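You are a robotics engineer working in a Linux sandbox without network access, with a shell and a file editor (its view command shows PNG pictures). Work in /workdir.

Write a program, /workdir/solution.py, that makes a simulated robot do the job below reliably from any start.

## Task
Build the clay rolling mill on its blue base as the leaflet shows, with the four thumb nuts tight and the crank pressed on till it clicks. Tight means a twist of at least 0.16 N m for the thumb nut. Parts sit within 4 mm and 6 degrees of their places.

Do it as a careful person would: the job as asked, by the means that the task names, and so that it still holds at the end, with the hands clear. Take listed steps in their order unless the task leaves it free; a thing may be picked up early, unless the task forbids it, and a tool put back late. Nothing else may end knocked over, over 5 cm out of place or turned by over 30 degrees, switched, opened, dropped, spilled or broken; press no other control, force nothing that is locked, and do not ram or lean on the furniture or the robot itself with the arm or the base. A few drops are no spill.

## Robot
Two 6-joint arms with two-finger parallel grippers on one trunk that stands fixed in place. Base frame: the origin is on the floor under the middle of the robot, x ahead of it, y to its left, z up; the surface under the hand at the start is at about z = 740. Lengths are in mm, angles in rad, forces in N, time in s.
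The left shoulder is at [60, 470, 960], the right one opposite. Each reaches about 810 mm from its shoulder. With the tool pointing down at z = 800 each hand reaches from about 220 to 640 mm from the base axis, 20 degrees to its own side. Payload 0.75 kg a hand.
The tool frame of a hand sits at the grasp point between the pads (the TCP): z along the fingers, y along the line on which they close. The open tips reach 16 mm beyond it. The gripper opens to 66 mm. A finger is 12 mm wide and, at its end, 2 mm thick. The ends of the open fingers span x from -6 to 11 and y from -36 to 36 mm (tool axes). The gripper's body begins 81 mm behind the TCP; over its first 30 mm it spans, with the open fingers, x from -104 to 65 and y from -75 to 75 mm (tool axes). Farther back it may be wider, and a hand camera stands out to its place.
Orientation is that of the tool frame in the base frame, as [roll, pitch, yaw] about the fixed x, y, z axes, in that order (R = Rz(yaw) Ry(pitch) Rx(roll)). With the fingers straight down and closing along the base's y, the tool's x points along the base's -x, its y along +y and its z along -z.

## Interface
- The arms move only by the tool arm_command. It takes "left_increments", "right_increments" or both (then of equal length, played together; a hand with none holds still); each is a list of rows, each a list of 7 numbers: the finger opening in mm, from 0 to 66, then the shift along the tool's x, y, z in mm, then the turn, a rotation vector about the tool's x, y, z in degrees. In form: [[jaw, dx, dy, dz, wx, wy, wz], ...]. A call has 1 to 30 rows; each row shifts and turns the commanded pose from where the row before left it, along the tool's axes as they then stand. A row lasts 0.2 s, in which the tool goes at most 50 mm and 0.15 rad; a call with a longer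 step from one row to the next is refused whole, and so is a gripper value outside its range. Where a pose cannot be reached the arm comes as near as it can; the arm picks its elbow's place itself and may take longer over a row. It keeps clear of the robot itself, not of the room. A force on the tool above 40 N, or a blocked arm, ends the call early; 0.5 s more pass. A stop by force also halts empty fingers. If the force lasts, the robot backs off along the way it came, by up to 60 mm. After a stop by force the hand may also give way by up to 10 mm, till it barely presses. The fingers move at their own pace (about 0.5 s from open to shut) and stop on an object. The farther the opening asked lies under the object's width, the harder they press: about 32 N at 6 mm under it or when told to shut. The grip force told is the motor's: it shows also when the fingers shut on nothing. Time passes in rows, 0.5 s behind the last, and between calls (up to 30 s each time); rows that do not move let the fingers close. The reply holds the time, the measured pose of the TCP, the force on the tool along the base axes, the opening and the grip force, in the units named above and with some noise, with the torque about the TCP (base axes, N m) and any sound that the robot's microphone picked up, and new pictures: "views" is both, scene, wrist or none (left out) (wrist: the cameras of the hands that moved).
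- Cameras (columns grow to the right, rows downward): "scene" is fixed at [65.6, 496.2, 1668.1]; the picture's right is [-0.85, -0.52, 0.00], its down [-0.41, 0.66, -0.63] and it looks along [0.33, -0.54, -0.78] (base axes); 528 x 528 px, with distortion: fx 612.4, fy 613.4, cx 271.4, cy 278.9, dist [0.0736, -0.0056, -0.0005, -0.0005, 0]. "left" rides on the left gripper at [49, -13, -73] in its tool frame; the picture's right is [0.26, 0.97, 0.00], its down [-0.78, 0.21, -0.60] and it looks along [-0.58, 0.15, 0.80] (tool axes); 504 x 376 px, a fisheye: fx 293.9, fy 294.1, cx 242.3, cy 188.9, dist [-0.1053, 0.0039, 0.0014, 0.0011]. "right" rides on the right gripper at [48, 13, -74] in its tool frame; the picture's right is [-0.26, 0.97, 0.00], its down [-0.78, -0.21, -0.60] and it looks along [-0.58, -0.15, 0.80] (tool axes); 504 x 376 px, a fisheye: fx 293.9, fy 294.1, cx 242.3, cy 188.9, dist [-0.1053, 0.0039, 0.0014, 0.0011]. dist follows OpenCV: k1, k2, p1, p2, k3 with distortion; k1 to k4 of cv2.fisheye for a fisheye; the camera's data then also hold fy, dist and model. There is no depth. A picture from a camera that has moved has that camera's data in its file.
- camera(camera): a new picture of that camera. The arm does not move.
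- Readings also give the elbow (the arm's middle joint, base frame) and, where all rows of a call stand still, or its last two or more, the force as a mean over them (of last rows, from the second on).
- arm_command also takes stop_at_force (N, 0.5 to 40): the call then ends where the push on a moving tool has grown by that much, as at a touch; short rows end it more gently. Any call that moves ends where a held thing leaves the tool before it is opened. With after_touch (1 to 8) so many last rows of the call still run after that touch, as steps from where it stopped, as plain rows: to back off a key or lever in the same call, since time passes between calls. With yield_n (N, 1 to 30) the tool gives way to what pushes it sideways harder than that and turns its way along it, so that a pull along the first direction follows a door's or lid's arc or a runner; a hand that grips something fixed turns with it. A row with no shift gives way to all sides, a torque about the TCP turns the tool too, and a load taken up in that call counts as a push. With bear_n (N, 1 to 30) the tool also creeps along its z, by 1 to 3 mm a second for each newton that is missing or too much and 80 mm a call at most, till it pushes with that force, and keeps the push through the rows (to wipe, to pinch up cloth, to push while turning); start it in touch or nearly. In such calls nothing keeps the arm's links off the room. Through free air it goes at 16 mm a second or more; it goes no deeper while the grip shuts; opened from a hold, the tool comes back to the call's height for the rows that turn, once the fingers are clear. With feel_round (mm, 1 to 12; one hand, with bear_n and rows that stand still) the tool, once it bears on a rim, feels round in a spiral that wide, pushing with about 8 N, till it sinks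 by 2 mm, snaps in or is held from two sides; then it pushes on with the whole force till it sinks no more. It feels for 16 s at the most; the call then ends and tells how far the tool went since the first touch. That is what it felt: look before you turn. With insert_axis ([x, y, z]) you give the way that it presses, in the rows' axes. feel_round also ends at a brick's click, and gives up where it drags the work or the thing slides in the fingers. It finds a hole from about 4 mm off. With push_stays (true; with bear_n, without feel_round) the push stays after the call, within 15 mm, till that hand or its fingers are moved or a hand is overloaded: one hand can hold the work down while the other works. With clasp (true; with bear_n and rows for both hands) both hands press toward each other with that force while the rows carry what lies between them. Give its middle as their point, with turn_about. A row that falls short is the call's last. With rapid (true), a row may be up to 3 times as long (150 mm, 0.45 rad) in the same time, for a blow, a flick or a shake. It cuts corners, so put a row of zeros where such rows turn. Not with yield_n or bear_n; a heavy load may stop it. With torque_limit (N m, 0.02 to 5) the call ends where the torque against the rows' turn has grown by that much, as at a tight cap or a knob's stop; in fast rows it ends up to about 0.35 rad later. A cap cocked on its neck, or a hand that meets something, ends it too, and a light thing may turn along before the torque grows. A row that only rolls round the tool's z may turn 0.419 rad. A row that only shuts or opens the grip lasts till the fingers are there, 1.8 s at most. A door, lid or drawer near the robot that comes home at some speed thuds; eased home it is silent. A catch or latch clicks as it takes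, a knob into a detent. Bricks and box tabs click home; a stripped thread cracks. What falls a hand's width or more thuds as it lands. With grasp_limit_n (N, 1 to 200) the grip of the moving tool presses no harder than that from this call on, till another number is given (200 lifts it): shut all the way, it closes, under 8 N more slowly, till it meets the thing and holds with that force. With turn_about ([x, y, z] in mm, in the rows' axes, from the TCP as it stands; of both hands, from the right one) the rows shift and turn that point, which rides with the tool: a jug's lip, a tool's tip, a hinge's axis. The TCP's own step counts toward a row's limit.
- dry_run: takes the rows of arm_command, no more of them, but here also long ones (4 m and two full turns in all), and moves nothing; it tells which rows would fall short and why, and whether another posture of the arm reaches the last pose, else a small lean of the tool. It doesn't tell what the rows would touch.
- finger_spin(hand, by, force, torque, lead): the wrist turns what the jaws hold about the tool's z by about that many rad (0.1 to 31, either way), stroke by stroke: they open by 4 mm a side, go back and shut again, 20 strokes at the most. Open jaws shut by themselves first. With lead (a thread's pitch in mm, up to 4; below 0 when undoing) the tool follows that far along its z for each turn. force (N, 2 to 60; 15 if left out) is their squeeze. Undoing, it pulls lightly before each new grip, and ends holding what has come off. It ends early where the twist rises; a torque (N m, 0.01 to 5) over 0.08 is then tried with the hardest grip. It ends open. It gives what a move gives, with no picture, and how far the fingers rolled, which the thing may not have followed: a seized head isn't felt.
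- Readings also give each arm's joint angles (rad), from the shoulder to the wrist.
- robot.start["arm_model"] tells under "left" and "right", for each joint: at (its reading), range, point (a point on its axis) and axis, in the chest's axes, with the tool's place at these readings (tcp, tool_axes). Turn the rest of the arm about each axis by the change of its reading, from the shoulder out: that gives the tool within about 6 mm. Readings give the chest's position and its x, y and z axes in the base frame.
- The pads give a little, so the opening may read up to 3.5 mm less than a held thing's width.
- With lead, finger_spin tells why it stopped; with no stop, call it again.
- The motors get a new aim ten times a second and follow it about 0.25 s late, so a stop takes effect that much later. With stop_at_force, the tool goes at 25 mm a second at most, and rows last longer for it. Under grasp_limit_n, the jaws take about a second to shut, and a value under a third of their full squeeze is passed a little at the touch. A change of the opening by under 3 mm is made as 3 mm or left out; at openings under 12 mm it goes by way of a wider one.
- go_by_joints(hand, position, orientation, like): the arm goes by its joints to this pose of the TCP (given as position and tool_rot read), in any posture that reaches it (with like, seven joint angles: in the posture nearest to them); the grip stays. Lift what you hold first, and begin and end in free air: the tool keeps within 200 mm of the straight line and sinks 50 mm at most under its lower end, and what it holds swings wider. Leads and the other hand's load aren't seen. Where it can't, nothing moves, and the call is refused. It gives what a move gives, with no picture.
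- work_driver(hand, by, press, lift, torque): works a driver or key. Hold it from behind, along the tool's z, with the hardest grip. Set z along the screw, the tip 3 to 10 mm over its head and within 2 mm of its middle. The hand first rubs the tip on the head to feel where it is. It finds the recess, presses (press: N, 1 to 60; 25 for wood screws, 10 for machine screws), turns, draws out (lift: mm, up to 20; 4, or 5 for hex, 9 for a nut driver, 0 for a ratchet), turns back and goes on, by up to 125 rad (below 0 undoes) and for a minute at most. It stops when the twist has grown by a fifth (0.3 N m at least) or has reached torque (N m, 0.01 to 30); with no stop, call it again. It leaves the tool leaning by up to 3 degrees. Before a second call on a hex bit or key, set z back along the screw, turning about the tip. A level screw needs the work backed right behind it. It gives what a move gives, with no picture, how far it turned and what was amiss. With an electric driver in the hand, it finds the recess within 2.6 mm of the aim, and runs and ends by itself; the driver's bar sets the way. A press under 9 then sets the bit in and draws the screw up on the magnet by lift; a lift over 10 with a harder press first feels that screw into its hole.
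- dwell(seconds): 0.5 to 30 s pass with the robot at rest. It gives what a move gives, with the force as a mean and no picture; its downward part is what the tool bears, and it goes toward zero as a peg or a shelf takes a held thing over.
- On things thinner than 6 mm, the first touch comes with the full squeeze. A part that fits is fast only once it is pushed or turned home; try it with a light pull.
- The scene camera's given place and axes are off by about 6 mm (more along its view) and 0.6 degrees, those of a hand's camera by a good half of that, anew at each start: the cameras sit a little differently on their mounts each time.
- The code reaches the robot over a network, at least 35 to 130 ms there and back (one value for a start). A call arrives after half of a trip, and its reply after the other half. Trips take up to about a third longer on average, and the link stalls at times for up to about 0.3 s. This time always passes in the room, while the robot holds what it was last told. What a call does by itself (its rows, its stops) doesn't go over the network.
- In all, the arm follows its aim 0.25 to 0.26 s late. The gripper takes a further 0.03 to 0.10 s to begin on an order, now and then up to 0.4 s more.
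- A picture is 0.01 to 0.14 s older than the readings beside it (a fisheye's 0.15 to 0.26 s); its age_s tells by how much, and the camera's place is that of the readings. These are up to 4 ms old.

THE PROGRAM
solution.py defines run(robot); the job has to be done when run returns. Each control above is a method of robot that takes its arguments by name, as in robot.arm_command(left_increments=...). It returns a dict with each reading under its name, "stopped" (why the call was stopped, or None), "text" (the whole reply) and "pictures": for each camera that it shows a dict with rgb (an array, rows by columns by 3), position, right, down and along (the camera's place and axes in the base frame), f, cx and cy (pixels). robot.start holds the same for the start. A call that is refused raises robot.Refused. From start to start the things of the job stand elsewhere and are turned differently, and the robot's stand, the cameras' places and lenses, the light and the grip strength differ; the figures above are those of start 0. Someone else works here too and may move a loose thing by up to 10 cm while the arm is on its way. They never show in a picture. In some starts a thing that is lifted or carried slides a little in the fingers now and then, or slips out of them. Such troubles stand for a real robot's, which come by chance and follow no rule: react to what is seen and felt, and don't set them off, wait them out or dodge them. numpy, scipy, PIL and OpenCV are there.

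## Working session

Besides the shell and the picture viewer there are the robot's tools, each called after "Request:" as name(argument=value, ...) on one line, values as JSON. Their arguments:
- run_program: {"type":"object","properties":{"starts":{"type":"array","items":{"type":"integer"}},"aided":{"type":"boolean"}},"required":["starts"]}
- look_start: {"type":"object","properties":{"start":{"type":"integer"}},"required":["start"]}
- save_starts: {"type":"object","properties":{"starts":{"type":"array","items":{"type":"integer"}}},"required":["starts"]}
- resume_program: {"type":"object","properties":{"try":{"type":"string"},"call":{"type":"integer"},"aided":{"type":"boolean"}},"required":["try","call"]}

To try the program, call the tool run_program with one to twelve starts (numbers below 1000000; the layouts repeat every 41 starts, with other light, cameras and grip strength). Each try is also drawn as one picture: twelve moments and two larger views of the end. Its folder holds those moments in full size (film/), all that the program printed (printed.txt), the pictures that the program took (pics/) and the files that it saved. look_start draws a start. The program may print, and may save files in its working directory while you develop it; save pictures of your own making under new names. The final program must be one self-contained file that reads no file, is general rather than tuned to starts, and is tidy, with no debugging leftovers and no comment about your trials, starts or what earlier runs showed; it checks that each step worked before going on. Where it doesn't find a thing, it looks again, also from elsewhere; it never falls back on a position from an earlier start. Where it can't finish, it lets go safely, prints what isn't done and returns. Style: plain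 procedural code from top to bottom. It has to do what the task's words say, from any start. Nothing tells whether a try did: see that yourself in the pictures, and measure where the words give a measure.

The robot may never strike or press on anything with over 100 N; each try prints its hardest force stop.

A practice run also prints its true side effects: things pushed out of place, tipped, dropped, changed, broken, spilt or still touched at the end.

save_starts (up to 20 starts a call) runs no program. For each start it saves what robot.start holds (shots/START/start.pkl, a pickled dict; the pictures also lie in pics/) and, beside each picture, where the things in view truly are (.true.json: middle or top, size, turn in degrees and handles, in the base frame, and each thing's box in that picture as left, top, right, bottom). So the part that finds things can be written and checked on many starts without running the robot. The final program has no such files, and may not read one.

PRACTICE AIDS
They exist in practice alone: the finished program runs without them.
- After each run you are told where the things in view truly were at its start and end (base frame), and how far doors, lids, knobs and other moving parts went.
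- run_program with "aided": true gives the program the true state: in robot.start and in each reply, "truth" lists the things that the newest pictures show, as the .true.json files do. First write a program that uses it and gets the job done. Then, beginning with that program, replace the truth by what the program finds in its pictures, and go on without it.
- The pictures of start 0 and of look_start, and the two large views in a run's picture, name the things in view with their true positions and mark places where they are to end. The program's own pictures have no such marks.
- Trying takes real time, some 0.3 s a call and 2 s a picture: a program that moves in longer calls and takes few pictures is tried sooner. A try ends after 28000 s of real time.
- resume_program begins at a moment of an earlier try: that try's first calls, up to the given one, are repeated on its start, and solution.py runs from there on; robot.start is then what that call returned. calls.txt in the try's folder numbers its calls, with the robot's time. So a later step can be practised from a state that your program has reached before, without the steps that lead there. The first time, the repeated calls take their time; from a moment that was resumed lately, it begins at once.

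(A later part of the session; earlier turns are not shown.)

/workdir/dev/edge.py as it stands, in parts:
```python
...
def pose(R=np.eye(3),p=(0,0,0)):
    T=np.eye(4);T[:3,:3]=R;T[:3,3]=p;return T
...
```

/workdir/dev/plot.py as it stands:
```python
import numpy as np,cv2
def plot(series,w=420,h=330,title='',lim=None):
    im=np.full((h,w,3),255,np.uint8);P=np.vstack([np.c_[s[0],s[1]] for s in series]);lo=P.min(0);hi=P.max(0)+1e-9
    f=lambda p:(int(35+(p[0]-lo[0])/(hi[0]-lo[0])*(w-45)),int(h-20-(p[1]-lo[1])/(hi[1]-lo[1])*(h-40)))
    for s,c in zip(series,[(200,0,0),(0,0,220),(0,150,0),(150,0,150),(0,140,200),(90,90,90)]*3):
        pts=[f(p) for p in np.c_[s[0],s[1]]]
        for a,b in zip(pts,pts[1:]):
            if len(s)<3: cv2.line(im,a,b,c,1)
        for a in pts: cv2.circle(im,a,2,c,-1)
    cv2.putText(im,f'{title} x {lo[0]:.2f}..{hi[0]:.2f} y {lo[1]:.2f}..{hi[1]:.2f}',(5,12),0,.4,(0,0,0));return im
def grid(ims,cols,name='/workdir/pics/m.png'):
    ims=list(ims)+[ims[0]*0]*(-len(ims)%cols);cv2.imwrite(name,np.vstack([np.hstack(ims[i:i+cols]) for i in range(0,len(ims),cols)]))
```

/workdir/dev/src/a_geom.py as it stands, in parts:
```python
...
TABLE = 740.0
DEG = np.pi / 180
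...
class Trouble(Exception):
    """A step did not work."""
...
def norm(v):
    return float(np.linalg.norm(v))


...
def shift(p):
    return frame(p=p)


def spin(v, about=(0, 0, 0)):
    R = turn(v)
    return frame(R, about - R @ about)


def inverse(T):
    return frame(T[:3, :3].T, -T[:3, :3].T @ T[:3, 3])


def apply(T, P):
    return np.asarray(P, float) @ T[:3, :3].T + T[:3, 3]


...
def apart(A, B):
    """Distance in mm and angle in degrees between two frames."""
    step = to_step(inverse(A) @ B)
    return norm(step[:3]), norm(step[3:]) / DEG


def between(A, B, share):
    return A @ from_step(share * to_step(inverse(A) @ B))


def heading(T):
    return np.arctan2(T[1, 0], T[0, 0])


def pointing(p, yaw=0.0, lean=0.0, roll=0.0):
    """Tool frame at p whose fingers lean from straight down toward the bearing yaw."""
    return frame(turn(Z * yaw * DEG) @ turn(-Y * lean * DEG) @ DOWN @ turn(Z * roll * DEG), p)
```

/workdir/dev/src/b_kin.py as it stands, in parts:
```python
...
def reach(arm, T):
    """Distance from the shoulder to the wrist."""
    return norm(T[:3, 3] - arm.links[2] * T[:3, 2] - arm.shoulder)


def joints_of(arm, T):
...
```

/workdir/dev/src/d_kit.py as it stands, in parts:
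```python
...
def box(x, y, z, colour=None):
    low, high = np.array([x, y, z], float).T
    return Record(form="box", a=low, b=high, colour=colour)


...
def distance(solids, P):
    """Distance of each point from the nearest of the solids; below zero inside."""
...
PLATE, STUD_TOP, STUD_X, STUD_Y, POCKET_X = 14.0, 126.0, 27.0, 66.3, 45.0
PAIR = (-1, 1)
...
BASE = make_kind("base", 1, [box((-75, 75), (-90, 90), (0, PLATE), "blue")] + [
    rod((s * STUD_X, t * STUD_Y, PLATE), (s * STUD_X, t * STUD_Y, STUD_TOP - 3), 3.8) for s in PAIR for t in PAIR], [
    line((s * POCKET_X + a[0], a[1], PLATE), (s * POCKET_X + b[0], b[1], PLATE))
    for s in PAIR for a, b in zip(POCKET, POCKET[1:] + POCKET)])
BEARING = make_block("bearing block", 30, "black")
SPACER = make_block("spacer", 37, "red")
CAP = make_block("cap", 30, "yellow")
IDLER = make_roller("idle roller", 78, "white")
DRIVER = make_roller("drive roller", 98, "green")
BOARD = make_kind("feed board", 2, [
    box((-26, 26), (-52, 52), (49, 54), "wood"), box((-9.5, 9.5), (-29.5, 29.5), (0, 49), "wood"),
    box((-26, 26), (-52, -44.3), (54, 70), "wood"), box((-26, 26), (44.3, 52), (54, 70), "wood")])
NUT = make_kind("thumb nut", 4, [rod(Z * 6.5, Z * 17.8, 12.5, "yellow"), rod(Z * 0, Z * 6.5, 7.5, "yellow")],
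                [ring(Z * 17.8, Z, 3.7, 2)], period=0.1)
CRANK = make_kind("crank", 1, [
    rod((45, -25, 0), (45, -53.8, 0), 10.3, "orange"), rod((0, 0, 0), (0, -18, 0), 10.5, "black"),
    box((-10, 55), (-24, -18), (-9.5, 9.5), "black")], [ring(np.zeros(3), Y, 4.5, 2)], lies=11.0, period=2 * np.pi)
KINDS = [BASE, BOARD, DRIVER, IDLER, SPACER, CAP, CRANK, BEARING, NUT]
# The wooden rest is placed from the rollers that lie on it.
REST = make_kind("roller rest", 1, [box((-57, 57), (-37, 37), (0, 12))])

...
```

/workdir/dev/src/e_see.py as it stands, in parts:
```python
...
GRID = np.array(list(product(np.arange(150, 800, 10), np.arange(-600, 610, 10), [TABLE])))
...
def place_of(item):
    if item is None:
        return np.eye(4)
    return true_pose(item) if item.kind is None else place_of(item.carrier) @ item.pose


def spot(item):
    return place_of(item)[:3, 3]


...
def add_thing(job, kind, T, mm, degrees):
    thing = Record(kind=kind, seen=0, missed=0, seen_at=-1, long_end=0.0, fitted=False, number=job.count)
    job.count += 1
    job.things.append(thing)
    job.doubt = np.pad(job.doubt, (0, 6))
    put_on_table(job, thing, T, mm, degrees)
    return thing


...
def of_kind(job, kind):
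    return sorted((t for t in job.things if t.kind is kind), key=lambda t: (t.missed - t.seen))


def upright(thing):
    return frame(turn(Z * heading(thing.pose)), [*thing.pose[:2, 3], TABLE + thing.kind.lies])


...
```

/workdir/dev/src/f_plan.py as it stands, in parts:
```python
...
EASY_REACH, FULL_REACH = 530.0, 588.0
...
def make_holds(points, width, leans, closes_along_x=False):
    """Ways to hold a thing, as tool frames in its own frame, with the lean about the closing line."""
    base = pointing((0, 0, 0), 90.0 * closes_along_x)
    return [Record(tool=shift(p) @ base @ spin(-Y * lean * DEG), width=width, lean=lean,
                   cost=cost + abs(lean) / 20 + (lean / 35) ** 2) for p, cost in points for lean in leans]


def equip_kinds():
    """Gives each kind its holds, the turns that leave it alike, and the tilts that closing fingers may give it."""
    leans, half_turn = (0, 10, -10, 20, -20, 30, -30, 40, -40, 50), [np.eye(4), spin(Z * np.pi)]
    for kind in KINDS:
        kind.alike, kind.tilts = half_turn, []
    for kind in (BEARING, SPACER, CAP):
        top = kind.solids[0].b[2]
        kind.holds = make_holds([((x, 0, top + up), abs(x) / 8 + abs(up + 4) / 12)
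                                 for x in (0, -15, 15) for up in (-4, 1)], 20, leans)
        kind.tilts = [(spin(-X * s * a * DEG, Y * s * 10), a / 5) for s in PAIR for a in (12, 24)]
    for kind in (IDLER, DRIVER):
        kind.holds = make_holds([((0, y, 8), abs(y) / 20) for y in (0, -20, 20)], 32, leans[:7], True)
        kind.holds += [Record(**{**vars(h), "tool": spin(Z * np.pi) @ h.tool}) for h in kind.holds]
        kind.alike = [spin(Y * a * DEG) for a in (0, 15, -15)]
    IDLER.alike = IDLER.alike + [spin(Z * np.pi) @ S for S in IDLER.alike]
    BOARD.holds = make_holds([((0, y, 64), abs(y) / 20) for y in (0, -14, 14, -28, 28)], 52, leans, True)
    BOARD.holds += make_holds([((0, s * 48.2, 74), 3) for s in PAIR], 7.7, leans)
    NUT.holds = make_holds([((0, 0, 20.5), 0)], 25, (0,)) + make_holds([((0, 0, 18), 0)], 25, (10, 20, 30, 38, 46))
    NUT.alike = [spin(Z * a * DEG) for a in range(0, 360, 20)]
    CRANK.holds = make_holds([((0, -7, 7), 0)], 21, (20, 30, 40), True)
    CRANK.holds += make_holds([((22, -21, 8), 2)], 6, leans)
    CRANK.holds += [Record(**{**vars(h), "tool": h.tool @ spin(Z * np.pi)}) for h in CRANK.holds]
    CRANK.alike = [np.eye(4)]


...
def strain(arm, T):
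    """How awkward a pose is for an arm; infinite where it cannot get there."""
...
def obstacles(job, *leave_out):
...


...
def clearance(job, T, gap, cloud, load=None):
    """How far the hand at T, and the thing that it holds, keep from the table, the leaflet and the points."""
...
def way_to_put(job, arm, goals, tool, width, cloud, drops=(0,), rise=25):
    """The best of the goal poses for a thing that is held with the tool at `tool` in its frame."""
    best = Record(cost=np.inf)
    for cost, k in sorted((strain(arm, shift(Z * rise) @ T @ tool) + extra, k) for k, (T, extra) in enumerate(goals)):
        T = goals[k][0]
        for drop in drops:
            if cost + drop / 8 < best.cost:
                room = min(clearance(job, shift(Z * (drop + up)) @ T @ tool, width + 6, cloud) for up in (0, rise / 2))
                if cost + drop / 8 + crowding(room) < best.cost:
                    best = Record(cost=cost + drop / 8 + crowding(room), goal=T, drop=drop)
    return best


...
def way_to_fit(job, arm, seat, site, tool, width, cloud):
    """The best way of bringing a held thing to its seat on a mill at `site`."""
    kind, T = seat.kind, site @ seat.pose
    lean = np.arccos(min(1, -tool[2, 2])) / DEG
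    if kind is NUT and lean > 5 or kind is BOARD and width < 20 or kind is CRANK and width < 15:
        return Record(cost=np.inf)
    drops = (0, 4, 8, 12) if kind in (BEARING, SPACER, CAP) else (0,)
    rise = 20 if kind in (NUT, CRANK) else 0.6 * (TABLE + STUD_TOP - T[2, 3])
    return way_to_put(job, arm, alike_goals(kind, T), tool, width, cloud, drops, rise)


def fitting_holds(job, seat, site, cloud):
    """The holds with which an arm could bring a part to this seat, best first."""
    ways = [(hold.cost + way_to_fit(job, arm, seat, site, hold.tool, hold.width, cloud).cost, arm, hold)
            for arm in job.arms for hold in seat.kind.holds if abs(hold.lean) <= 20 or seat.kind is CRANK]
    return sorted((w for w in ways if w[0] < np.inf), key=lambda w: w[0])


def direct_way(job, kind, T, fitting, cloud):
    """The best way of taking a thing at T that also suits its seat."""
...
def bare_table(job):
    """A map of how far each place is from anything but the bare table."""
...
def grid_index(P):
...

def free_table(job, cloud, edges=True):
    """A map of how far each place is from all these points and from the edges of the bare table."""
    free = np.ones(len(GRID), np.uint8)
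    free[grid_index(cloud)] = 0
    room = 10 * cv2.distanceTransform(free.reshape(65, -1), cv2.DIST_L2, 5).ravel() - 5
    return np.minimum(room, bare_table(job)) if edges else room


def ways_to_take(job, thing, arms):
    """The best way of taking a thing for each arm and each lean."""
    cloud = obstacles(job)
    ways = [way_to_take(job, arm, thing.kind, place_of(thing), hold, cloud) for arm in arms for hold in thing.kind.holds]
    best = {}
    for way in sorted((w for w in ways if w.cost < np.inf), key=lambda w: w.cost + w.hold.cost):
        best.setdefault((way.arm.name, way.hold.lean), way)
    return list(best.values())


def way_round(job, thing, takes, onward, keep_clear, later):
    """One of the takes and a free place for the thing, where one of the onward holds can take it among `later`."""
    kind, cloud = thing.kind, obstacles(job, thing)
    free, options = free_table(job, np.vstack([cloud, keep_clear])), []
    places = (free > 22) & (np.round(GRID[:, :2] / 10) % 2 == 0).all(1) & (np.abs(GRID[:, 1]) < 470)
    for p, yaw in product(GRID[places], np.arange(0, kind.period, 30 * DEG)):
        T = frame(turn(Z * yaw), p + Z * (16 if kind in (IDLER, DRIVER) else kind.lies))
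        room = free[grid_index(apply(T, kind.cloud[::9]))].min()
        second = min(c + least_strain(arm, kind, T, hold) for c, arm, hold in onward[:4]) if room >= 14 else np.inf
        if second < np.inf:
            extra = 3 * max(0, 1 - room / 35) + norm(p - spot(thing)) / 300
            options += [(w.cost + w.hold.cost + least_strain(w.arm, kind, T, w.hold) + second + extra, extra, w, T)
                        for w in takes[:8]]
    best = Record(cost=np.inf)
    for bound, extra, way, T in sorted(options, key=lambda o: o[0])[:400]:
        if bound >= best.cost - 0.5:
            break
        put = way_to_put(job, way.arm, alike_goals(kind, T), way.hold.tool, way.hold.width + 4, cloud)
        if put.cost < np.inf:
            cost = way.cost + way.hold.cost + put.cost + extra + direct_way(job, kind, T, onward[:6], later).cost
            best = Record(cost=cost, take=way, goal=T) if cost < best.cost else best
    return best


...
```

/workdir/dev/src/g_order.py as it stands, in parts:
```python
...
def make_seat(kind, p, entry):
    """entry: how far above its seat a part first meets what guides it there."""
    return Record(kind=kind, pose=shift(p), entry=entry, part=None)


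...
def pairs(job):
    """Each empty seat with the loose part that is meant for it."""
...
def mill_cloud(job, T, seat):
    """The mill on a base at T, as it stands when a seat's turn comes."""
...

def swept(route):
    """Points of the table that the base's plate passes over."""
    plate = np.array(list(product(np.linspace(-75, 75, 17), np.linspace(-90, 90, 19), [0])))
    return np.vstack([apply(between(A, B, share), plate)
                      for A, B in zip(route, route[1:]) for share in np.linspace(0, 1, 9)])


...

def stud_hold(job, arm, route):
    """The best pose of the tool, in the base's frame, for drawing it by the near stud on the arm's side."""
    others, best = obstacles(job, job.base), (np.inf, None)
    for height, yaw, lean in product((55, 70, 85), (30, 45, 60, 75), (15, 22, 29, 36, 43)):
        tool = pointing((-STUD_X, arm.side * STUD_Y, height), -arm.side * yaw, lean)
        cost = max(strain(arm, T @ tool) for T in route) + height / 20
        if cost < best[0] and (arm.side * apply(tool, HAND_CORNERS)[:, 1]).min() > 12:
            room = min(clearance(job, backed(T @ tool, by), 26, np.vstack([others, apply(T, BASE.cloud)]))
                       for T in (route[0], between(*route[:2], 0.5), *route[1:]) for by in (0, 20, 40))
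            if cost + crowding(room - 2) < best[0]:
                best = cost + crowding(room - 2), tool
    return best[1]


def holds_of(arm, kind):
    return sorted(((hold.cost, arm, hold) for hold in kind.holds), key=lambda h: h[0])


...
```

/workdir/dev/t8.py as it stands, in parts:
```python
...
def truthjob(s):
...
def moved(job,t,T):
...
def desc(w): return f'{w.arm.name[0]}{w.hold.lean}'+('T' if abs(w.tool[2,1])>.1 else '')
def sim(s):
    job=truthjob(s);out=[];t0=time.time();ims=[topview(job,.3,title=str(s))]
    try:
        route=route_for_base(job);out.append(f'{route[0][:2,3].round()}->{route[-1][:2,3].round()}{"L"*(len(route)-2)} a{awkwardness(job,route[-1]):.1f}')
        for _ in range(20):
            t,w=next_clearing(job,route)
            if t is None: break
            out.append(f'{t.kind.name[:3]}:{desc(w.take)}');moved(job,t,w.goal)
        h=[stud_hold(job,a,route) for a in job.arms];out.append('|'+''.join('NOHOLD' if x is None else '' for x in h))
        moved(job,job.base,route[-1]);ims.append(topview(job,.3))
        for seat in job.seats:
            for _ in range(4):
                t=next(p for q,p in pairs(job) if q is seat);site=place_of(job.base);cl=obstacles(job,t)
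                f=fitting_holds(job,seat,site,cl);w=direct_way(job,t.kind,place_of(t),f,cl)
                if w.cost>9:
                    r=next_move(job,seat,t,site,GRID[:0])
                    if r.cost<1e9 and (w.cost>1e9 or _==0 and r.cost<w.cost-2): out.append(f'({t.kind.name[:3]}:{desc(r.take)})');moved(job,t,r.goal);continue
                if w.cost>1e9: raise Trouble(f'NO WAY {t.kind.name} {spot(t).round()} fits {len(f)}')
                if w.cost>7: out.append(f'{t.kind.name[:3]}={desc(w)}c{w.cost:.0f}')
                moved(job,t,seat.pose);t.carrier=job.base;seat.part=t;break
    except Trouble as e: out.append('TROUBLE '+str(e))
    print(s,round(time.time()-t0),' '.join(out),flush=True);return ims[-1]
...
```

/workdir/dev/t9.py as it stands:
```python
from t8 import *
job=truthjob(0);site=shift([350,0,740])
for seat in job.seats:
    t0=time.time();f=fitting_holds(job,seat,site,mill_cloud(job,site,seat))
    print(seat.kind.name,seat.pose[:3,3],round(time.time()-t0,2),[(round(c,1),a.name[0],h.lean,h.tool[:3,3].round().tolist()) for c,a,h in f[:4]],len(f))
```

```bash
cd /workdir/dev; python3 - <<'E'
s=open('src/f_plan.py').read()
s=s.replace('''    BOARD.holds = make_holds([((0, y, 64), abs(y) / 20) for y in (0, -14, 14, -28, 28)], 52, leans, True)''',
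'''    BOARD.holds = make_holds([((0, y, 65.5), abs(y) / 20) for y in (0, -25, 25)], 52, leans, True)
    BOARD.holds += make_holds([((0, s * 48.2, 70), 2.5) for s in PAIR], 52, leans, True)''')
s=s.replace("@ tool, width + 6, cloud)","@ tool, width + 4, cloud)")
s=s.replace("way.hold.tool, way.hold.width + 4, cloud)","way.hold.tool, way.hold.width + 6, cloud)")
open('src/f_plan.py','w').write(s)
s=open('src/g_order.py').read()
i=s.index('def holds_of')
s=s[:i]+'''def any_hold(fitting, kind):
    """All the holds of those arms that can fit a part without much trouble."""
    arms = {arm.name: arm for cost, arm, _ in fitting if cost < fitting[0][0] + 4}.values()
    return sorted(((hold.cost, arm, hold) for arm in arms for hold in kind.holds), key=lambda h: h[0])


def next_move(job, thing, fitting, mill, keep_clear):
    """Where to set a part down so that it can be fitted to the mill; else a step toward that."""
    others, onward = obstacles(job, thing, job.base), any_hold(fitting, thing.kind)
    takes = ways_to_take(job, thing, job.arms)
    way = way_round(job, thing, takes, fitting, keep_clear, np.vstack([others, mill]))
    if way.cost == np.inf and not any(w.arm is arm for w in takes for _, arm, _ in onward):
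        way = way_round(job, thing, takes, onward, GRID[:0], obstacles(job, thing))
    return way


def next_clearing(job, route):
    """The next part to be moved before the base is drawn along its route, and the way of doing it."""
    lane, site, stuck = swept(route), route[-1], []
    covered = free_table(job, lane, edges=False)
    for seat, thing in sorted(pairs(job), key=lambda pair: abs(spot(pair[1])[1] - site[1, 3]) + spot(pair[1])[0]):
        if thing.kind in (IDLER, DRIVER):
            continue
        mill = mill_cloud(job, site, seat)
        seat.fitting = seat.fitting or fitting_holds(job, seat, site, mill)
        in_lane = covered[grid_index(apply(place_of(thing), thing.kind.cloud))].min() < 10
        if not in_lane and direct_way(job, thing.kind, place_of(thing), any_hold(seat.fitting, thing.kind),
                                      np.vstack([obstacles(job, job.base), mill])).cost < np.inf:
            continue
        way = next_move(job, thing, seat.fitting, mill, lane)
        if way.cost < np.inf:
            return thing, way
        if in_lane:
            stuck.append(thing.kind.name)
    if stuck:
        raise Trouble(f"the {stuck[0]} cannot be moved out of the base's way")
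    return None, None
'''
s=s.replace("entry=entry, part=None)","entry=entry, part=None, fitting=None)")
open('src/g_order.py','w').write(s)
s=open('src/f_plan.py').read()
s=s.replace('''    return sorted((w for w in ways if w[0] < np.inf), key=lambda w: w[0])
''','''    if min(w[0] for w in ways) == np.inf:
        raise Trouble(f"no hand reaches the place of the {seat.kind.name}")
    return sorted((w for w in ways if w[0] < np.inf), key=lambda w: w[0])
''')
open('src/f_plan.py','w').write(s)
s=open('t8.py').read()
s=s.replace("next_move(job,seat,t,site,GRID[:0])","next_move(job,t,f,mill_cloud(job,site,seat),GRID[:0])")
open('t8.py','w').write(s)
E
export OMP_NUM_THREADS=1 OPENBLAS_NUM_THREADS=1; python3 t9.py | sed 's/np.float64//g' | grep feed; time timeout 560 python3 t8.py
```

```text
feed board [45.  0.  6.] 0.09 [((2.3), 'r', -20, [0.0, 0.0, 66.0]), ((2.3), 'l', -20, [0.0, 0.0, 66.0]), ((2.9), 'r', 10, [0.0, 0.0, 66.0]), ((2.9), 'l', 10, [0.0, 0.0, 66.0])] 44
feed board [-45.   0.   6.] 0.15 [((0.9), 'r', 0, [0.0, 0.0, 66.0]), ((0.9), 'l', 0, [0.0, 0.0, 66.0]), ((1.6), 'l', 10, [0.0, 0.0, 66.0]), ((1.6), 'r', 10, [0.0, 0.0, 66.0])] 46
1 11 [520.   0.]->[377. -20.] a2.9 cap:r0 thu:l0 bea:l0 thu:r38 | TROUBLE NO WAY bearing block [652. -79. 740.] fits 24
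0 15 [470.  50.]->[335.  20.] a0.2 bea:l0 cap:r0 thu:l0 thu:r0 | fee=r-20c8 TROUBLE NO WAY crank [ 470. -291.  751.] fits 3
3 14 [470.  50.]->[335.  20.] a0.2 thu:l10 thu:r0 | cap=r-20Tc14 TROUBLE NO WAY crank [ 389. -259.  751.] fits 3
2 21 [470.  50.]->[335.  20.] a0.2 thu:l0 thu:l38 bea:r10 thu:l38 | (fee:r20) (thu:l10) TROUBLE NO WAY crank [ 374. -213.  751.] fits 3
5 12 [520.   0.]->[377.  20.] a3.0 thu:l0 thu:l0 thu:r0 | dri=l-20c7 TROUBLE NO WAY crank [ 436. -270.  751.] fits 3
4 16 [470.  50.]->[335.  20.] a0.2 cap:r0 thu:r0 cap:l0 | (thu:r38) TROUBLE NO WAY crank [ 342. -308.  751.] fits 3
6 7 [470.  50.]->[335.  20.] a0.2 thu:r0 cap:r0 TROUBLE the feed board cannot be moved out of the base's way
7 15 [470. 150.]->[335.  30.] a0.3 thu:r38 cap:r0 thu:l0 thu:l46 | fee=r20c8 fee=r20c8 TROUBLE NO WAY crank [ 438. -169.  751.] fits 3
9 14 [470. -50.]->[335. -20.] a0.2 cap:r-10 thu:r0 | dri=l-10c9 (thu:l46) TROUBLE NO WAY crank [ 295. -365.  751.] fits 3
8 26 [470. -50.]->[335. -20.] a0.2 thu:l10 thu:r0 thu:r0 thu:r10 thu:r0 thu:r0 thu:r0 thu:r0 thu:r0 thu:r0 thu:r0 thu:r0 thu:r0 thu:r0 thu:r0 thu:r0 thu:r0 thu:r0 thu:r0 thu:r0 | TROUBLE NO WAY crank [ 334. -285.  751.] fits 3
11 12 [470.  50.]->[335.  20.] a0.2 thu:r0 thu:l0 thu:l0 | spa=l-20Tc7 TROUBLE NO WAY crank [ 440. -312.  751.] fits 3
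10 19 [470.  50.]->[335.  20.] a0.2 thu:r0 thu:r0 cap:r0 | (thu:l38) TROUBLE NO WAY crank [ 522. -278.  751.] fits 3
12 12 [470.  50.]->[335.  20.] a0.2 spa:l0 cap:r0 | (fee:r-30) fee=r-20c10 TROUBLE NO WAY crank [ 361. -320.  751.] fits 3
14 12 [470. -50.]->[335. -20.] a0.2 thu:l10 bea:r0 thu:l0 | TROUBLE NO WAY drive roller [575. 183. 762.] fits 50
15 6 [520. -50.]->[377. -20.] a2.9 cap:r0 thu:l0 TROUBLE the thumb nut cannot be moved out of the base's way
17 10 [470.  50.]->[335.  20.] a0.2 thu:r0 | TROUBLE NO WAY thumb nut [612.  -1. 740.] fits 1
16 15 [470.  50.]->[335.  20.] a0.2 thu:l0 bea:l0 bea:r0 | (fee:r50) (thu:r38) TROUBLE NO WAY crank [ 481. -315.  751.] fits 3
18 11 [470.  50.]->[335.  20.] a0.2 thu:l10 bea:l0 thu:r38 | TROUBLE NO WAY thumb nut [629.  29. 740.] fits 1
19 12 [470.  50.]->[335.  20.] a0.2 thu:r0 thu:l0 bea:r0 | bea=l20Tc7 (fee:r30) TROUBLE NO WAY crank [ 494. -329.  751.] fits 3
21 9 [470. 150.]->[335.  30.] a0.3 bea:r0 cap:r-30T thu:l46 TROUBLE the spacer cannot be moved out of the base's way
20 17 [470.  50.]->[335.  20.] a0.2 bea:l-30 bea:r10 | (thu:l10) (thu:l46) (thu:r10) TROUBLE NO WAY crank [ 389. -270.  751.] fits 3
23 11 [470.  50.]->[335.  20.] a0.2 thu:l0 thu:l0 spa:l0 | TROUBLE NO WAY crank [ 301. -292.  751.] fits 3
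22 16 [470.   0.]->[335. -20.] a0.2 thu:l10 | (thu:l46) TROUBLE NO WAY crank [ 380. -319.  751.] fits 3
24 9 [470. 150.]->[335.  30.] a0.3 bea:r0 cap:r0 thu:l38 thu:l46 thu:r0 TROUBLE the feed board cannot be moved out of the base's way
25 16 [470.  50.]->[335.  20.] a0.2 thu:l0 thu:r10 bea:l0 cap:r-10 | (thu:r38) TROUBLE NO WAY crank [ 381. -290.  751.] fits 3
26 12 [520.  50.]->[377.  20.] a3.0 thu:r10 spa:l0 bea:r0 | (fee:r50) (thu:r10) TROUBLE NO WAY crank [ 368. -241.  751.] fits 3
27 6 [470.  50.]->[335.  20.] a0.2 thu:l10 thu:r10 TROUBLE the spacer cannot be moved out of the base's way
29 5 [470.  50.]->[335.  20.] a0.2 thu:l0 bea:l0 TROUBLE the feed board cannot be moved out of the base's way
28 11 [520.   0.]->[377. -20.] a2.9 spa:l0T thu:l0 fee:r-30 | dri=l-20c10 TROUBLE NO WAY crank [ 439. -333.  751.] fits 3
31 19 [470. -50.]->[335. -20.] a0.2 thu:l0 cap:r0 bea:l10 | (thu:l38) TROUBLE NO WAY crank [ 398. -414.  751.] fits 3
30 24 [ 470. -100.]->[335. -20.]L a0.2 thu:r0 thu:l0 cap:l0 | (thu:l38) (thu:r38) TROUBLE NO WAY crank [ 378. -437.  751.] fits 3
33 11 [520. -50.]->[377. -20.] a2.9 thu:l0 bea:l10T | (idl:l-30) idl=r-10Tc7 (fee:r-30) TROUBLE NO WAY drive roller [656. 150. 762.] fits 48
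32 17 [ 470. -100.]->[335. -20.] a0.2 spa:l0 cap:r0 thu:l0 thu:r38 bea:r-20 | TROUBLE NO WAY crank [ 359. -473.  751.] fits 3
34 16 [470. -50.]->[335. -20.] a0.2 thu:l10 thu:l0 thu:r0 spa:l0 | dri=l-20c9 TROUBLE NO WAY crank [ 316. -314.  751.] fits 3
35 14 [420. 100.]->[335.  20.] a0.2 spa:r10 thu:r0 | cap=r20Tc8 TROUBLE NO WAY crank [ 272. -224.  751.] fits 3
37 10 [470.  50.]->[335.  20.] a0.2 thu:l0 | TROUBLE NO WAY crank [ 404. -314.  751.] fits 3
36 18 [470.  50.]->[335.  20.] a0.2 thu:r38 | bea=l-20Tc15 (thu:r38) TROUBLE NO WAY crank [ 349. -298.  751.] fits 3
38 9 [520.   0.]->[377. -20.] a2.9 thu:l10 cap:l0 | (fee:r-30) TROUBLE NO WAY drive roller [621. 219. 762.] fits 48multiprocessing.pool.RemoteTraceback: 
"""
Traceback (most recent call last):
  File "/workdir/dev/t8.py", line 21, in sim
    job=truthjob(s);out=[];t0=time.time();ims=[topview(job,.3,title=str(s))]
  File "/workdir/dev/t8.py", line 9, in truthjob
    if not of_kind(job,BASE): add_thing(job,BASE,shift([*FIX[s],740]),1,1)
                                                         ~~~^^^
KeyError: 13
"""

The above exception was the direct cause of the following exception:

Traceback (most recent call last):
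  File "/workdir/dev/t8.py", line 45, in <module>
    with Pool(2) as p: ims=p.map(sim,S,1)
                           ~~~~~^^^^^^^^^
KeyError: 13

real	4m17.748s
user	8m25.761s
sys	0m1.308s
```

```bash
cd /workdir; python3 - <<'E'
import pickle,cv2,numpy as np
log=pickle.load(open('runs/014_start3/log.pkl','rb'))
ims=[]
for k in (3,4,5,6,7,9):
    im=log[k]['pictures']['left']['rgb'][::-1,::-1,::-1];ims.append(im)
cv2.imwrite('pics/m.png',np.vstack([np.hstack(ims[:3]),np.hstack(ims[3:])]))
E
```

```text
(no output)
```

View /workdir/pics/m.png

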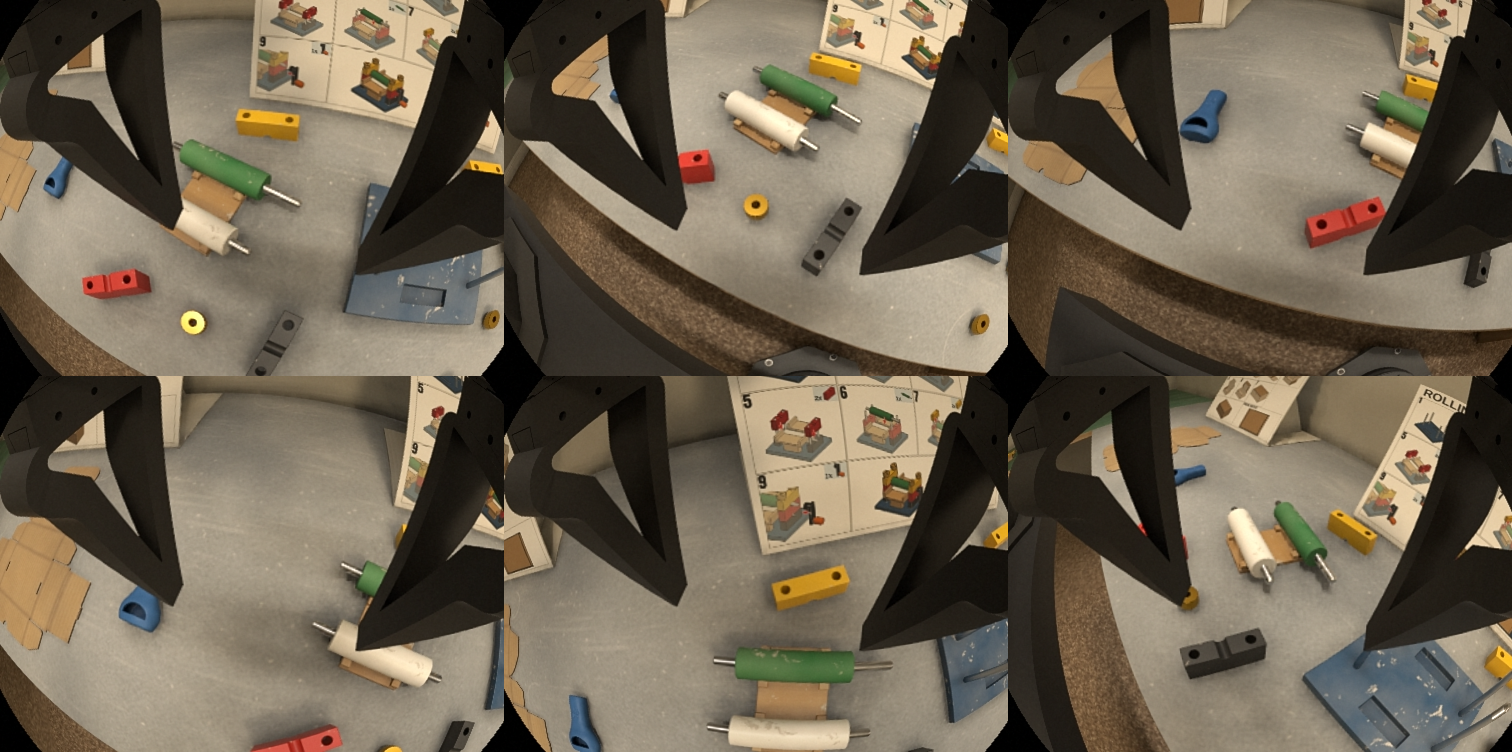

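```bash
cd /workdir/dev; grep -h -o '"name": "roller rest"[^}]*' ../shots/13/pics/*.true.json | head -1; python3 - <<'E'
import json,glob
for f in glob.glob('/workdir/shots/13/pics/*.true.json'):
    d=json.load(open(f));d=d['things'] if isinstance(d,dict) else d
    print([t for t in d if 'rest' in t['name']])
s=open('src/d_kit.py').read()
s=s.replace('[box((-57, 57), (-37, 37), (0, 12))]','[box((-57, 57), (-36, 36), (0, 6)), box((-55, 55), (-36, -25), (6, 12)),\n                                    box((-55, 55), (25, 36), (6, 12))]')
open('src/d_kit.py','w').write(s)
s=open('src/f_plan.py').read()
i=s.index('def equip_kinds');j=s.index('equip_kinds()\n\n\ndef strain')
s=s[:i]+'''def flipped(holds):
    return [Record(**{**vars(h), "tool": h.tool @ spin(Z * np.pi)}) for h in holds]


def equip_kinds():
    """Gives each kind its holds, the turns that leave it alike, and the tilts that closing fingers may give it."""
    leans, half_turn = (0, 10, -10, 20, -20, 30, -30, 40, -40, 50), [np.eye(4), spin(Z * np.pi)]
    for kind in KINDS:
        kind.alike, kind.tilts = half_turn, []
    for kind in (BEARING, SPACER, CAP):
        top = kind.solids[0].b[2]
        kind.holds = make_holds([((x, 0, top + up), abs(x) / 8 + abs(up + 4) / 12)
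                                 for x, up in ((0, -4), (0, 1), (-15, -2), (15, -2), (-30, -2))], 20, leans)
        kind.tilts = [(spin(-X * s * a * DEG, Y * s * 10), a / 5) for s in PAIR for a in (12, 24)]
    for kind in (IDLER, DRIVER):
        kind.holds = make_holds([((0, 0, 8), 0), ((0, 0, 12), 1), ((0, -14, 11), 1.5), ((0, 14, 11), 1.5)], 32, leans, True)
        kind.holds += [Record(**{**vars(h), "tool": spin(Z * np.pi) @ h.tool}) for h in kind.holds]
        kind.alike = [spin(Y * a * DEG) for a in (0, 12, -12, 24, -24)]
    IDLER.alike = IDLER.alike + [spin(Z * np.pi) @ S for S in IDLER.alike]
    BOARD.holds = make_holds([((0, y, 65.5), abs(y) / 20) for y in (0, -25, 25)], 52, leans, True)
    BOARD.holds += make_holds([((0, s * 48.2, 70), 2.5) for s in PAIR], 52, leans, True)
    BOARD.holds += make_holds([((0, s * 48.2, 74), 3) for s in PAIR], 7.7, leans)
    NUT.holds = make_holds([((0, 0, 20.5), 0)], 25, (0,))
    for lean in (10, 20, 30, 38, 46, 53):
        NUT.holds += make_holds([(apply(pointing(Z * 12, 0, lean), (-3.5, 0, -9 - lean / 20)), 0)], 25, (lean,))
    NUT.alike = [spin(Z * a * DEG) for a in range(0, 360, 15)]
    CRANK.holds = make_holds([((26, -21, 9), 0)], 6, leans[:7]) + flipped(make_holds([((19.5, -21, 9), 0)], 6, leans[:7]))
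    CRANK.alike = [np.eye(4)]


'''+s[j:]
s=s.replace(" or kind is CRANK and width < 15:",":")
s=s.replace("if abs(hold.lean) <= 20 or seat.kind is CRANK]","if abs(hold.lean) <= (20 if seat.entry > 20 else 30)]")
open('src/f_plan.py','w').write(s)

s=open('src/g_order.py').read()
i=s.index('def swept');j=s.index('def stud_hold')
s=s[:i]+'''def along(route):
    return [between(A, B, share) for A, B in zip(route, route[1:]) for share in np.linspace(0, 1, 9)]


def swept(route):
    """Points of the table that the base's plate passes over."""
    plate = np.array(list(product(np.linspace(-75, 75, 17), np.linspace(-90, 90, 19), [0])))
    return np.vstack([apply(T, plate) for T in along(route)])


def in_lane(thing, route):
    """Whether the base would come too near to a thing on its route."""
    P = apply(place_of(thing), thing.kind.cloud[::3])
    P[:, 2] = np.maximum(TABLE, P[:, 2] - 20)
    gaps = [distance(BASE.solids[:1], apply(inverse(T), P)).min() for T in along(route)]
    return min(gaps) < min(9, gaps[0] - 1)


def awkwardness(job, T):
    """How far the arms have to stretch to the studs and pockets of a base at T."""
    tools = [pointing(apply(T, (s * STUD_X, t * STUD_Y, STUD_TOP + 30))) for s in PAIR for t in PAIR]
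    tools.append(pointing(apply(T, (POCKET_X - 25, 0, 80))))
    return sum((max(0, min(reach(arm, tool) for arm in job.arms) - EASY_REACH) / 28) ** 2 for tool in tools)


def route_for_base(job):
    """Poses through which the base can slide to where the arms reach all of it easily."""
    here, options = upright(job.base), []
    nearest = min(max(job.edge + 82, 335), here[0, 3])
    for x, y in product(nearest + np.array([0, 10, 20]), range(-50, 51, 10)):
        goal = shift((x, y, TABLE))
        for route in ([here, goal], [here, shift((x, here[1, 3], TABLE)), goal]):
            kinds = [t.kind for t in job.things if t is not job.base and t.carrier is None and in_lane(t, route)]
            effort = sum(100 if kind in (REST, IDLER, DRIVER) else 1 for kind in kinds) + 0.3 * len(route)
            options.append((awkwardness(job, goal) + apart(here, goal)[0] / 80 + effort, route))
    return min(options, key=lambda o: o[0])[1]


'''+s[j:]
i=s.index('def next_move')
s=s[:i]+'''def way_to_free(job, thing, keep_clear):
    """A way of moving aside a neighbour that keeps the hands from a thing."""
    for other in sorted(job.things, key=lambda t: norm(spot(t) - spot(thing)))[1:5]:
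        if other.carrier is None and other.kind not in (BASE, REST, IDLER, DRIVER):
            for take in ways_to_take(job, thing, job.arms, other)[:1]:
                tool = place_of(thing) @ take.tool
                hand = apply(tool, np.array(list(product((-20, 20, 60), range(-70, 71, 20), range(-150, 20, 10)))))
                way = way_round(job, other, ways_to_take(job, other, job.arms), holds_of(job.arms, other.kind),
                                np.vstack([keep_clear, hand]), obstacles(job, other))
                if way.cost < np.inf:
                    return way
    return Record(cost=np.inf)


def next_move(job, thing, fitting, mill, keep_clear):
    """Where to set a part down so that it can be fitted to the mill; else a step toward that."""
    takes, fitters = ways_to_take(job, thing, job.arms), fitters_of(fitting)
    if not takes:
        return way_to_free(job, thing, keep_clear)
    way = way_round(job, thing, takes, fitting, keep_clear, np.vstack([obstacles(job, thing, job.base), mill]))
    if way.cost == np.inf and not any(w.arm is arm for w in takes for arm in fitters):
        way = way_round(job, thing, takes, holds_of(fitters, thing.kind), GRID[:0], obstacles(job, thing))
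    return way


def next_clearing(job, route):
    """The way of moving the next part that has to go before the base is drawn along its route."""
    for seat, thing in sorted(pairs(job), key=lambda pair: abs(spot(pair[1])[1] - route[-1][1, 3]) + spot(pair[1])[0]):
        mill = mill_cloud(job, route[-1], seat)
        seat.fitting = seat.fitting or fitting_holds(job, seat, route[-1], mill)
        holds, cloud = holds_of(fitters_of(seat.fitting), thing.kind), np.vstack([obstacles(job, job.base), mill])
        if thing.kind not in (IDLER, DRIVER) and thing.moves < 3 and (
                in_lane(thing, route) or direct_way(job, thing.kind, place_of(thing), holds, cloud).cost == np.inf):
            way = next_move(job, thing, seat.fitting, mill, swept(route))
            if way.cost < np.inf:
                return way
    return None
'''
i=s.index('def any_hold');j=s.index('def way_to_free')
s=s[:i]+'''def fitters_of(fitting):
    """The arms that can fit a part without much trouble."""
    return list({arm.name: arm for cost, arm, _ in fitting if cost < fitting[0][0] + 4}.values())


def holds_of(arms, kind):
    return sorted(((hold.cost, arm, hold) for arm in arms for hold in kind.holds), key=lambda h: h[0])


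'''+s[j:]
open('src/g_order.py','w').write(s)
s=open('src/f_plan.py').read()
s=s.replace('''def ways_to_take(job, thing, arms):
    """The best way of taking a thing for each arm and each lean."""
    cloud = obstacles(job)''','''def ways_to_take(job, thing, arms, *leave_out):
    """The best way of taking a thing for each arm and each lean."""
    cloud = obstacles(job, *leave_out)''')
s=s.replace("Record(cost=cost, take=way, goal=T)","Record(cost=cost, thing=thing, take=way, goal=T)")
s=s.replace('''def free_table(job, cloud, edges=True):''','''def free_table(job, cloud):''').replace('''    room = 10 * cv2.distanceTransform(free.reshape(65, -1), cv2.DIST_L2, 5).ravel() - 5
    return np.minimum(room, bare_table(job)) if edges else room''','''    return np.minimum(10 * cv2.distanceTransform(free.reshape(65, -1), cv2.DIST_L2, 5).ravel() - 5, bare_table(job))''')
open('src/f_plan.py','w').write(s)
s=open('src/e_see.py').read()
s=s.replace("long_end=0.0, fitted=False,","long_end=0.0, moves=0,")
open('src/e_see.py','w').write(s)
s=open('t8.py').read()
s=s.replace("FIX={","FIX={13:(470,50),39:(470,50),")
s=s.replace('''            t,w=next_clearing(job,route)
            if t is None: break
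''','''            w=next_clearing(job,route)
            if w is None: break
            t=w.thing;t.moves+=1
''')
s=s.replace("out.append('|'+","out.append('|'+''.join('LANE:'+t.kind.name for t in job.things if t is not job.base and in_lane(t,route))+")
s=s.replace("out.append(f'({t.kind.name[:3]}:{desc(r.take)})');moved(job,t,r.goal)","out.append(f'({r.thing.kind.name[:3]}:{desc(r.take)})');moved(job,r.thing,r.goal)")
s=s.replace("if w.cost>7:","if w.cost>7 or t.kind is CRANK:")
open('t8.py','w').write(s)
E
export OMP_NUM_THREADS=1 OPENBLAS_NUM_THREADS=1; time timeout 570 python3 t8.py
```

```text
"name": "roller rest", "centre": [493.0, 287.0, 746.0], "size": [70.0, 116.0, 12.0], "yaw": -85.0, "tilt": 0, "foot_top_z": [740.0, 752.0], "box": [215, 106, 283, 173]
[{'name': 'roller rest', 'centre': [493.0, 287.0, 746.0], 'size': [70.0, 116.0, 12.0], 'yaw': -85.0, 'tilt': 0, 'foot_top_z': [740.0, 752.0], 'box': [41, 338, 115, 405]}]
[{'name': 'roller rest', 'centre': [493.0, 287.0, 746.0], 'size': [70.0, 116.0, 12.0], 'yaw': -85.0, 'tilt': 0, 'foot_top_z': [740.0, 752.0], 'box': [460, 86, 494, 133]}]
[{'name': 'roller rest', 'centre': [493.0, 287.0, 746.0], 'size': [70.0, 116.0, 12.0], 'yaw': -85.0, 'tilt': 0, 'foot_top_z': [740.0, 752.0], 'box': [215, 106, 283, 173]}]
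0 19 [470.  50.]->[335.  30.] a0.3 bea:l0 cap:r0 thu:l0 | fee=r-20c9 TROUBLE NO WAY crank [ 470. -291.  751.] fits 1
1 23 [520.   0.]->[377.  20.] a3.0 thu:l10 bea:l0 cap:r0 thu:r38 fee:r-20 | bea=r20Tc16 spa=r20Tc10 TROUBLE NO WAY crank [ 416. -382.  751.] fits 1
2 18 [470.  50.]->[335.  40.] a0.7 thu:l0 thu:l20 thu:l46 | (fee:l50) (thu:l20) TROUBLE NO WAY crank [ 374. -213.  751.] fits 1
3 21 [470.  50.]->[335.  30.] a0.3 thu:l10 | cap=r-20Tc14 (thu:r10) TROUBLE NO WAY crank [ 389. -259.  751.] fits 1
4 23 [470.  50.]->[335.  20.] a0.2 cap:r0 thu:r0 | (thu:r46) TROUBLE NO WAY crank [ 342. -308.  751.] fits 1
5 18 [520.   0.]->[377.  20.] a3.0 thu:l0 thu:l0 thu:r10 | TROUBLE NO WAY crank [ 436. -270.  751.] fits 1
6 19 [470.  50.]->[335.  20.] a0.2 thu:r0 cap:r0 | (thu:l38) (thu:l38) TROUBLE NO WAY crank [ 503. -327.  751.] fits 1
7 31 [470. 150.]->[335. -20.] a0.2 thu:r30 thu:l38 |LANE:cap fee=r30c8 TROUBLE NO WAY cap [373. -30. 740.] fits 25
8 18 [470. -50.]->[335. -20.] a0.2 thu:l20 thu:l20 thu:r0 | TROUBLE NO WAY crank [ 334. -285.  751.] fits 1
9 20 [470. -50.]->[335. -20.] a0.2 cap:r-10 thu:r0 | (thu:l46) TROUBLE NO WAY crank [ 295. -365.  751.] fits 1
10 19 [470.  50.]->[335.  20.] a0.2 thu:r0 thu:r0 | (thu:l20) TROUBLE NO WAY crank [ 522. -278.  751.] fits 1
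11 20 [470.  50.]->[355. -30.] a1.2 thu:r0 | spa=l20Tc7 TROUBLE NO WAY crank [ 440. -312.  751.] fits 1
12 25 [470.  50.]->[335.  40.] a0.7 spa:l0 | (fee:r-30) fee=r-30c9 (thu:l20) TROUBLE NO WAY crank [ 361. -320.  751.] fits 1
13 21 [470.  50.]->[335.  20.] a0.2 thu:l0 bea:l0 | bea=r20c9 cap=l20c12 (thu:l20) (thu:r20) TROUBLE NO WAY crank [ 407. -315.  751.] fits 1
14 21 [470. -50.]->[335. -20.] a0.2 thu:l10 bea:r0 | (thu:l20) TROUBLE NO WAY crank [ 449. -411.  751.] fits 1
16 18 [470.  50.]->[335.  30.] a0.3 thu:l0 bea:l0 | (fee:r50) (thu:r30) TROUBLE NO WAY crank [ 481. -315.  751.] fits 1
15 28 [520. -50.]->[377. -20.] a2.9 cap:r0 thu:l0 | fee=r30c7 cap=l20Tc16 (thu:r38) TROUBLE NO WAY crank [ 417. -377.  751.] fits 1
17 18 [470.  50.]->[335.  20.] a0.2 thu:r0 | (thu:l53) (thu:r30) TROUBLE NO WAY crank [ 370. -295.  751.] fits 1
18 17 [470.  50.]->[335.  30.] a0.3 thu:l10 bea:l0 | (thu:l46) TROUBLE NO WAY crank [ 401. -306.  751.] fits 1
19 18 [470.  50.]->[335.  20.] a0.2 thu:r0 thu:l0 bea:r0 | bea=l20Tc7 (fee:r30) TROUBLE NO WAY crank [ 494. -329.  751.] fits 1
20 23 [470.  50.]->[335.  50.] a1.3 | bea=l10Tc8 (thu:l20) (thu:l38) (thu:r20) TROUBLE NO WAY crank [ 389. -270.  751.] fits 2
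21 22 [470. 150.]->[335.  40.] a0.7 cap:r30T thu:l30 | (fee:l-40) (thu:l20) (thu:r20) TROUBLE NO WAY crank [ 350. -166.  751.] fits 1
22 18 [470.   0.]->[335. -20.] a0.2 thu:l10 | (thu:l38) TROUBLE NO WAY crank [ 380. -319.  751.] fits 1
23 15 [470.  50.]->[335.  20.] a0.2 thu:l0 thu:l10 spa:l0 | TROUBLE NO WAY crank [ 301. -292.  751.] fits 1
25 17 [470.  50.]->[335. -20.] a0.2 thu:l0 thu:r20 cap:r-10 | (thu:r30) TROUBLE NO WAY crank [ 381. -290.  751.] fits 1
24 32 [470. 150.]->[335.  40.]L a0.7 bea:r0 thu:l20 thu:l38 | TROUBLE NO WAY crank [ 436. -240.  751.] fits 1
26 15 [520.  50.]->[377.  20.] a3.0 thu:r10 spa:l0 bea:r0 | fee=r30c10 (thu:r20) TROUBLE NO WAY crank [ 368. -241.  751.] fits 1
27 27 [470.  50.]->[335.  30.] a0.3 thu:l10 fee:r-30 | (spa:r-30) (thu:r38) TROUBLE NO WAY crank [ 395. -303.  751.] fits 1
28 16 [520.   0.]->[377. -20.] a2.9 spa:l0T thu:l0 | TROUBLE NO WAY crank [ 439. -333.  751.] fits 1
30 23 [ 470. -100.]->[335. -40.] a0.7 thu:r0 cap:l0 | (thu:l20) (thu:l38) (thu:r30) TROUBLE NO WAY crank [ 378. -437.  751.] fits 1
31 18 [470. -50.]->[335. -20.] a0.2 thu:l0 cap:r0 bea:l10 | (thu:l30) TROUBLE NO WAY crank [ 398. -414.  751.] fits 1
32 15 [ 470. -100.]->[355. -40.] a1.7 | (thu:r38) TROUBLE NO WAY crank [ 359. -473.  751.] fits 1
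33 18 [520. -50.]->[377. -20.] a2.9 thu:l0 bea:l10T | (fee:r-30) dri=l-30Tc8 (thu:r46) TROUBLE NO WAY crank [ 437. -320.  751.] fits 1
34 20 [470. -50.]->[335. -20.] a0.2 thu:l20 thu:l0 spa:l0 | (thu:r10) TROUBLE NO WAY crank [ 316. -314.  751.] fits 1
35 16 [420. 100.]->[335.  20.] a0.2 spa:r10 thu:r0 | cap=r20Tc8 TROUBLE NO WAY crank [ 272. -224.  751.] fits 1
37 16 [470.  50.]->[335.  20.] a0.2 thu:l0 | TROUBLE NO WAY crank [ 404. -314.  751.] fits 1
36 19 [470.  50.]->[335.  20.] a0.2 thu:r30 | bea=l-20Tc15 (thu:r10) TROUBLE NO WAY crank [ 349. -298.  751.] fits 1
38 17 [520.   0.]->[377. -20.] a2.9 thu:l20 cap:l0 | (fee:r-30) (thu:r46) TROUBLE NO WAY crank [ 505. -344.  751.] fits 1
39 17 [470.  50.]->[335.  20.] a0.2 thu:r0 thu:l0 thu:l0 | (fee:l50) (thu:r20) TROUBLE NO WAY crank [ 300. -292.  751.] fits 1Traceback (most recent call last):
  File "/workdir/dev/t8.py", line 47, in <module>
    grid([i[20:-5,10:-10] for i in ims],min(5,len(ims)))
          ~^^^^^^^^^^^^^^
TypeError: 'NoneType' object is not subscriptable

real	6m35.387s
user	12m58.130s
sys	0m5.854s
```

```bash
cd /workdir/dev; export OMP_NUM_THREADS=1 OPENBLAS_NUM_THREADS=1; cat > t9.py <<'E'
from t8 import *
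job=truthjob(0);site=shift([335,20,740]);seat=job.seats[-1];t=of_kind(job,CRANK)[0];print(heading(t.pose)/DEG)
cl=mill_cloud(job,site,seat);arm=job.arms[1]
for h in CRANK.holds:
    T=site@seat.pose@h.tool;P=t.pose@h.tool
    print(h.lean,h.tool[:3,3],round(strain(arm,T),1),round(clearance(job,T,10,cl),1),joints_of(arm,T).round(1),'|',round(strain(arm,P),1),round(clearance(job,P,15,obstacles(job)),1),joints_of(arm,P).round(1))
E
python3 t9.py; python3 t8.py 29 29
```

```text
-16.0
0 [ 26. -21.   9.] 0.2 -6.3 [0.9 0.8 1.2 0.  1.1 0.9] | 0.2 3.2 [0.3 0.9 1.4 0.  0.8 0.6]
10 [ 26. -21.   9.] 0.3 -6.1 [ 1.   0.8  1.3 -0.2  0.9  1.1] | 0.2 2.5 [ 0.4  0.8  1.6 -0.2  0.6  0.8]
-10 [ 26. -21.   9.] 0.2 -6.3 [0.9 0.9 1.1 0.1 1.3 0.8] | 0.1 2.6 [0.3 0.9 1.3 0.1 1.1 0.5]
20 [ 26. -21.   9.] 0.3 -5.4 [ 1.   0.7  1.4 -0.4  0.8  1.3] | 0.8 1.0 [ 0.4  0.8  1.7 -0.5  0.5  1.2]
-20 [ 26. -21.   9.] 0.3 -5.7 [0.8 1.  1.  0.3 1.4 0.7] | 0.1 -3.4 [0.3 1.  1.1 0.2 1.3 0.5]
30 [ 26. -21.   9.] 0.4 -4.9 [ 1.1  0.7  1.5 -0.7  0.8  1.6] | 1.4 -0.5 [ 0.5  0.8  1.8 -1.1  0.4  1.7]
-30 [ 26. -21.   9.] 1.5 -4.8 [0.8 1.1 0.8 0.4 1.6 0.7] | 0.9 -16.8 [0.2 1.2 0.9 0.2 1.5 0.4]
0 [ 19.5 -21.    9. ] 0.6 -6.3 [ 0.9  0.8  1.3  0.   1.1 -2.2] | 0.6 3.4 [ 0.3  0.8  1.5  0.   0.8 -2.5]
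10 [ 19.5 -21.    9. ] 0.5 -5.7 [ 1.   0.8  1.4 -0.2  0.9 -2.1] | 0.6 2.3 [ 0.4  0.8  1.6 -0.2  0.6 -2.3]
-10 [ 19.5 -21.    9. ] 0.6 -6.3 [ 0.9  0.9  1.1  0.1  1.2 -2.3] | 0.7 2.6 [ 0.3  0.9  1.3  0.1  1.  -2.6]
20 [ 19.5 -21.    9. ] 0.5 -4.6 [ 1.   0.7  1.5 -0.4  0.8 -1.8] | 1.1 0.8 [ 0.4  0.8  1.7 -0.5  0.5 -2. ]
-20 [ 19.5 -21.    9. ] 0.6 -6.3 [ 0.8  1.   1.   0.3  1.4 -2.4] | 0.7 1.4 [ 0.3  1.   1.2  0.2  1.3 -2.7]
30 [ 19.5 -21.    9. ] 0.4 -6.3 [ 1.1  0.7  1.5 -0.7  0.8 -1.6] | 1.3 0.7 [ 0.5  0.8  1.8 -1.1  0.4 -1.4]
-30 [ 19.5 -21.    9. ] 1.5 -5.9 [ 0.8  1.1  0.8  0.4  1.6 -2.4] | 1.2 -0.4 [ 0.2  1.1  1.   0.3  1.5 -2.7]Traceback (most recent call last):
  File "/workdir/dev/t8.py", line 47, in <module>
    grid([i[20:-5,10:-10] for i in ims],min(5,len(ims)))
          ~^^^^^^^^^^^^^^
TypeError: 'NoneType' object is not subscriptable
```

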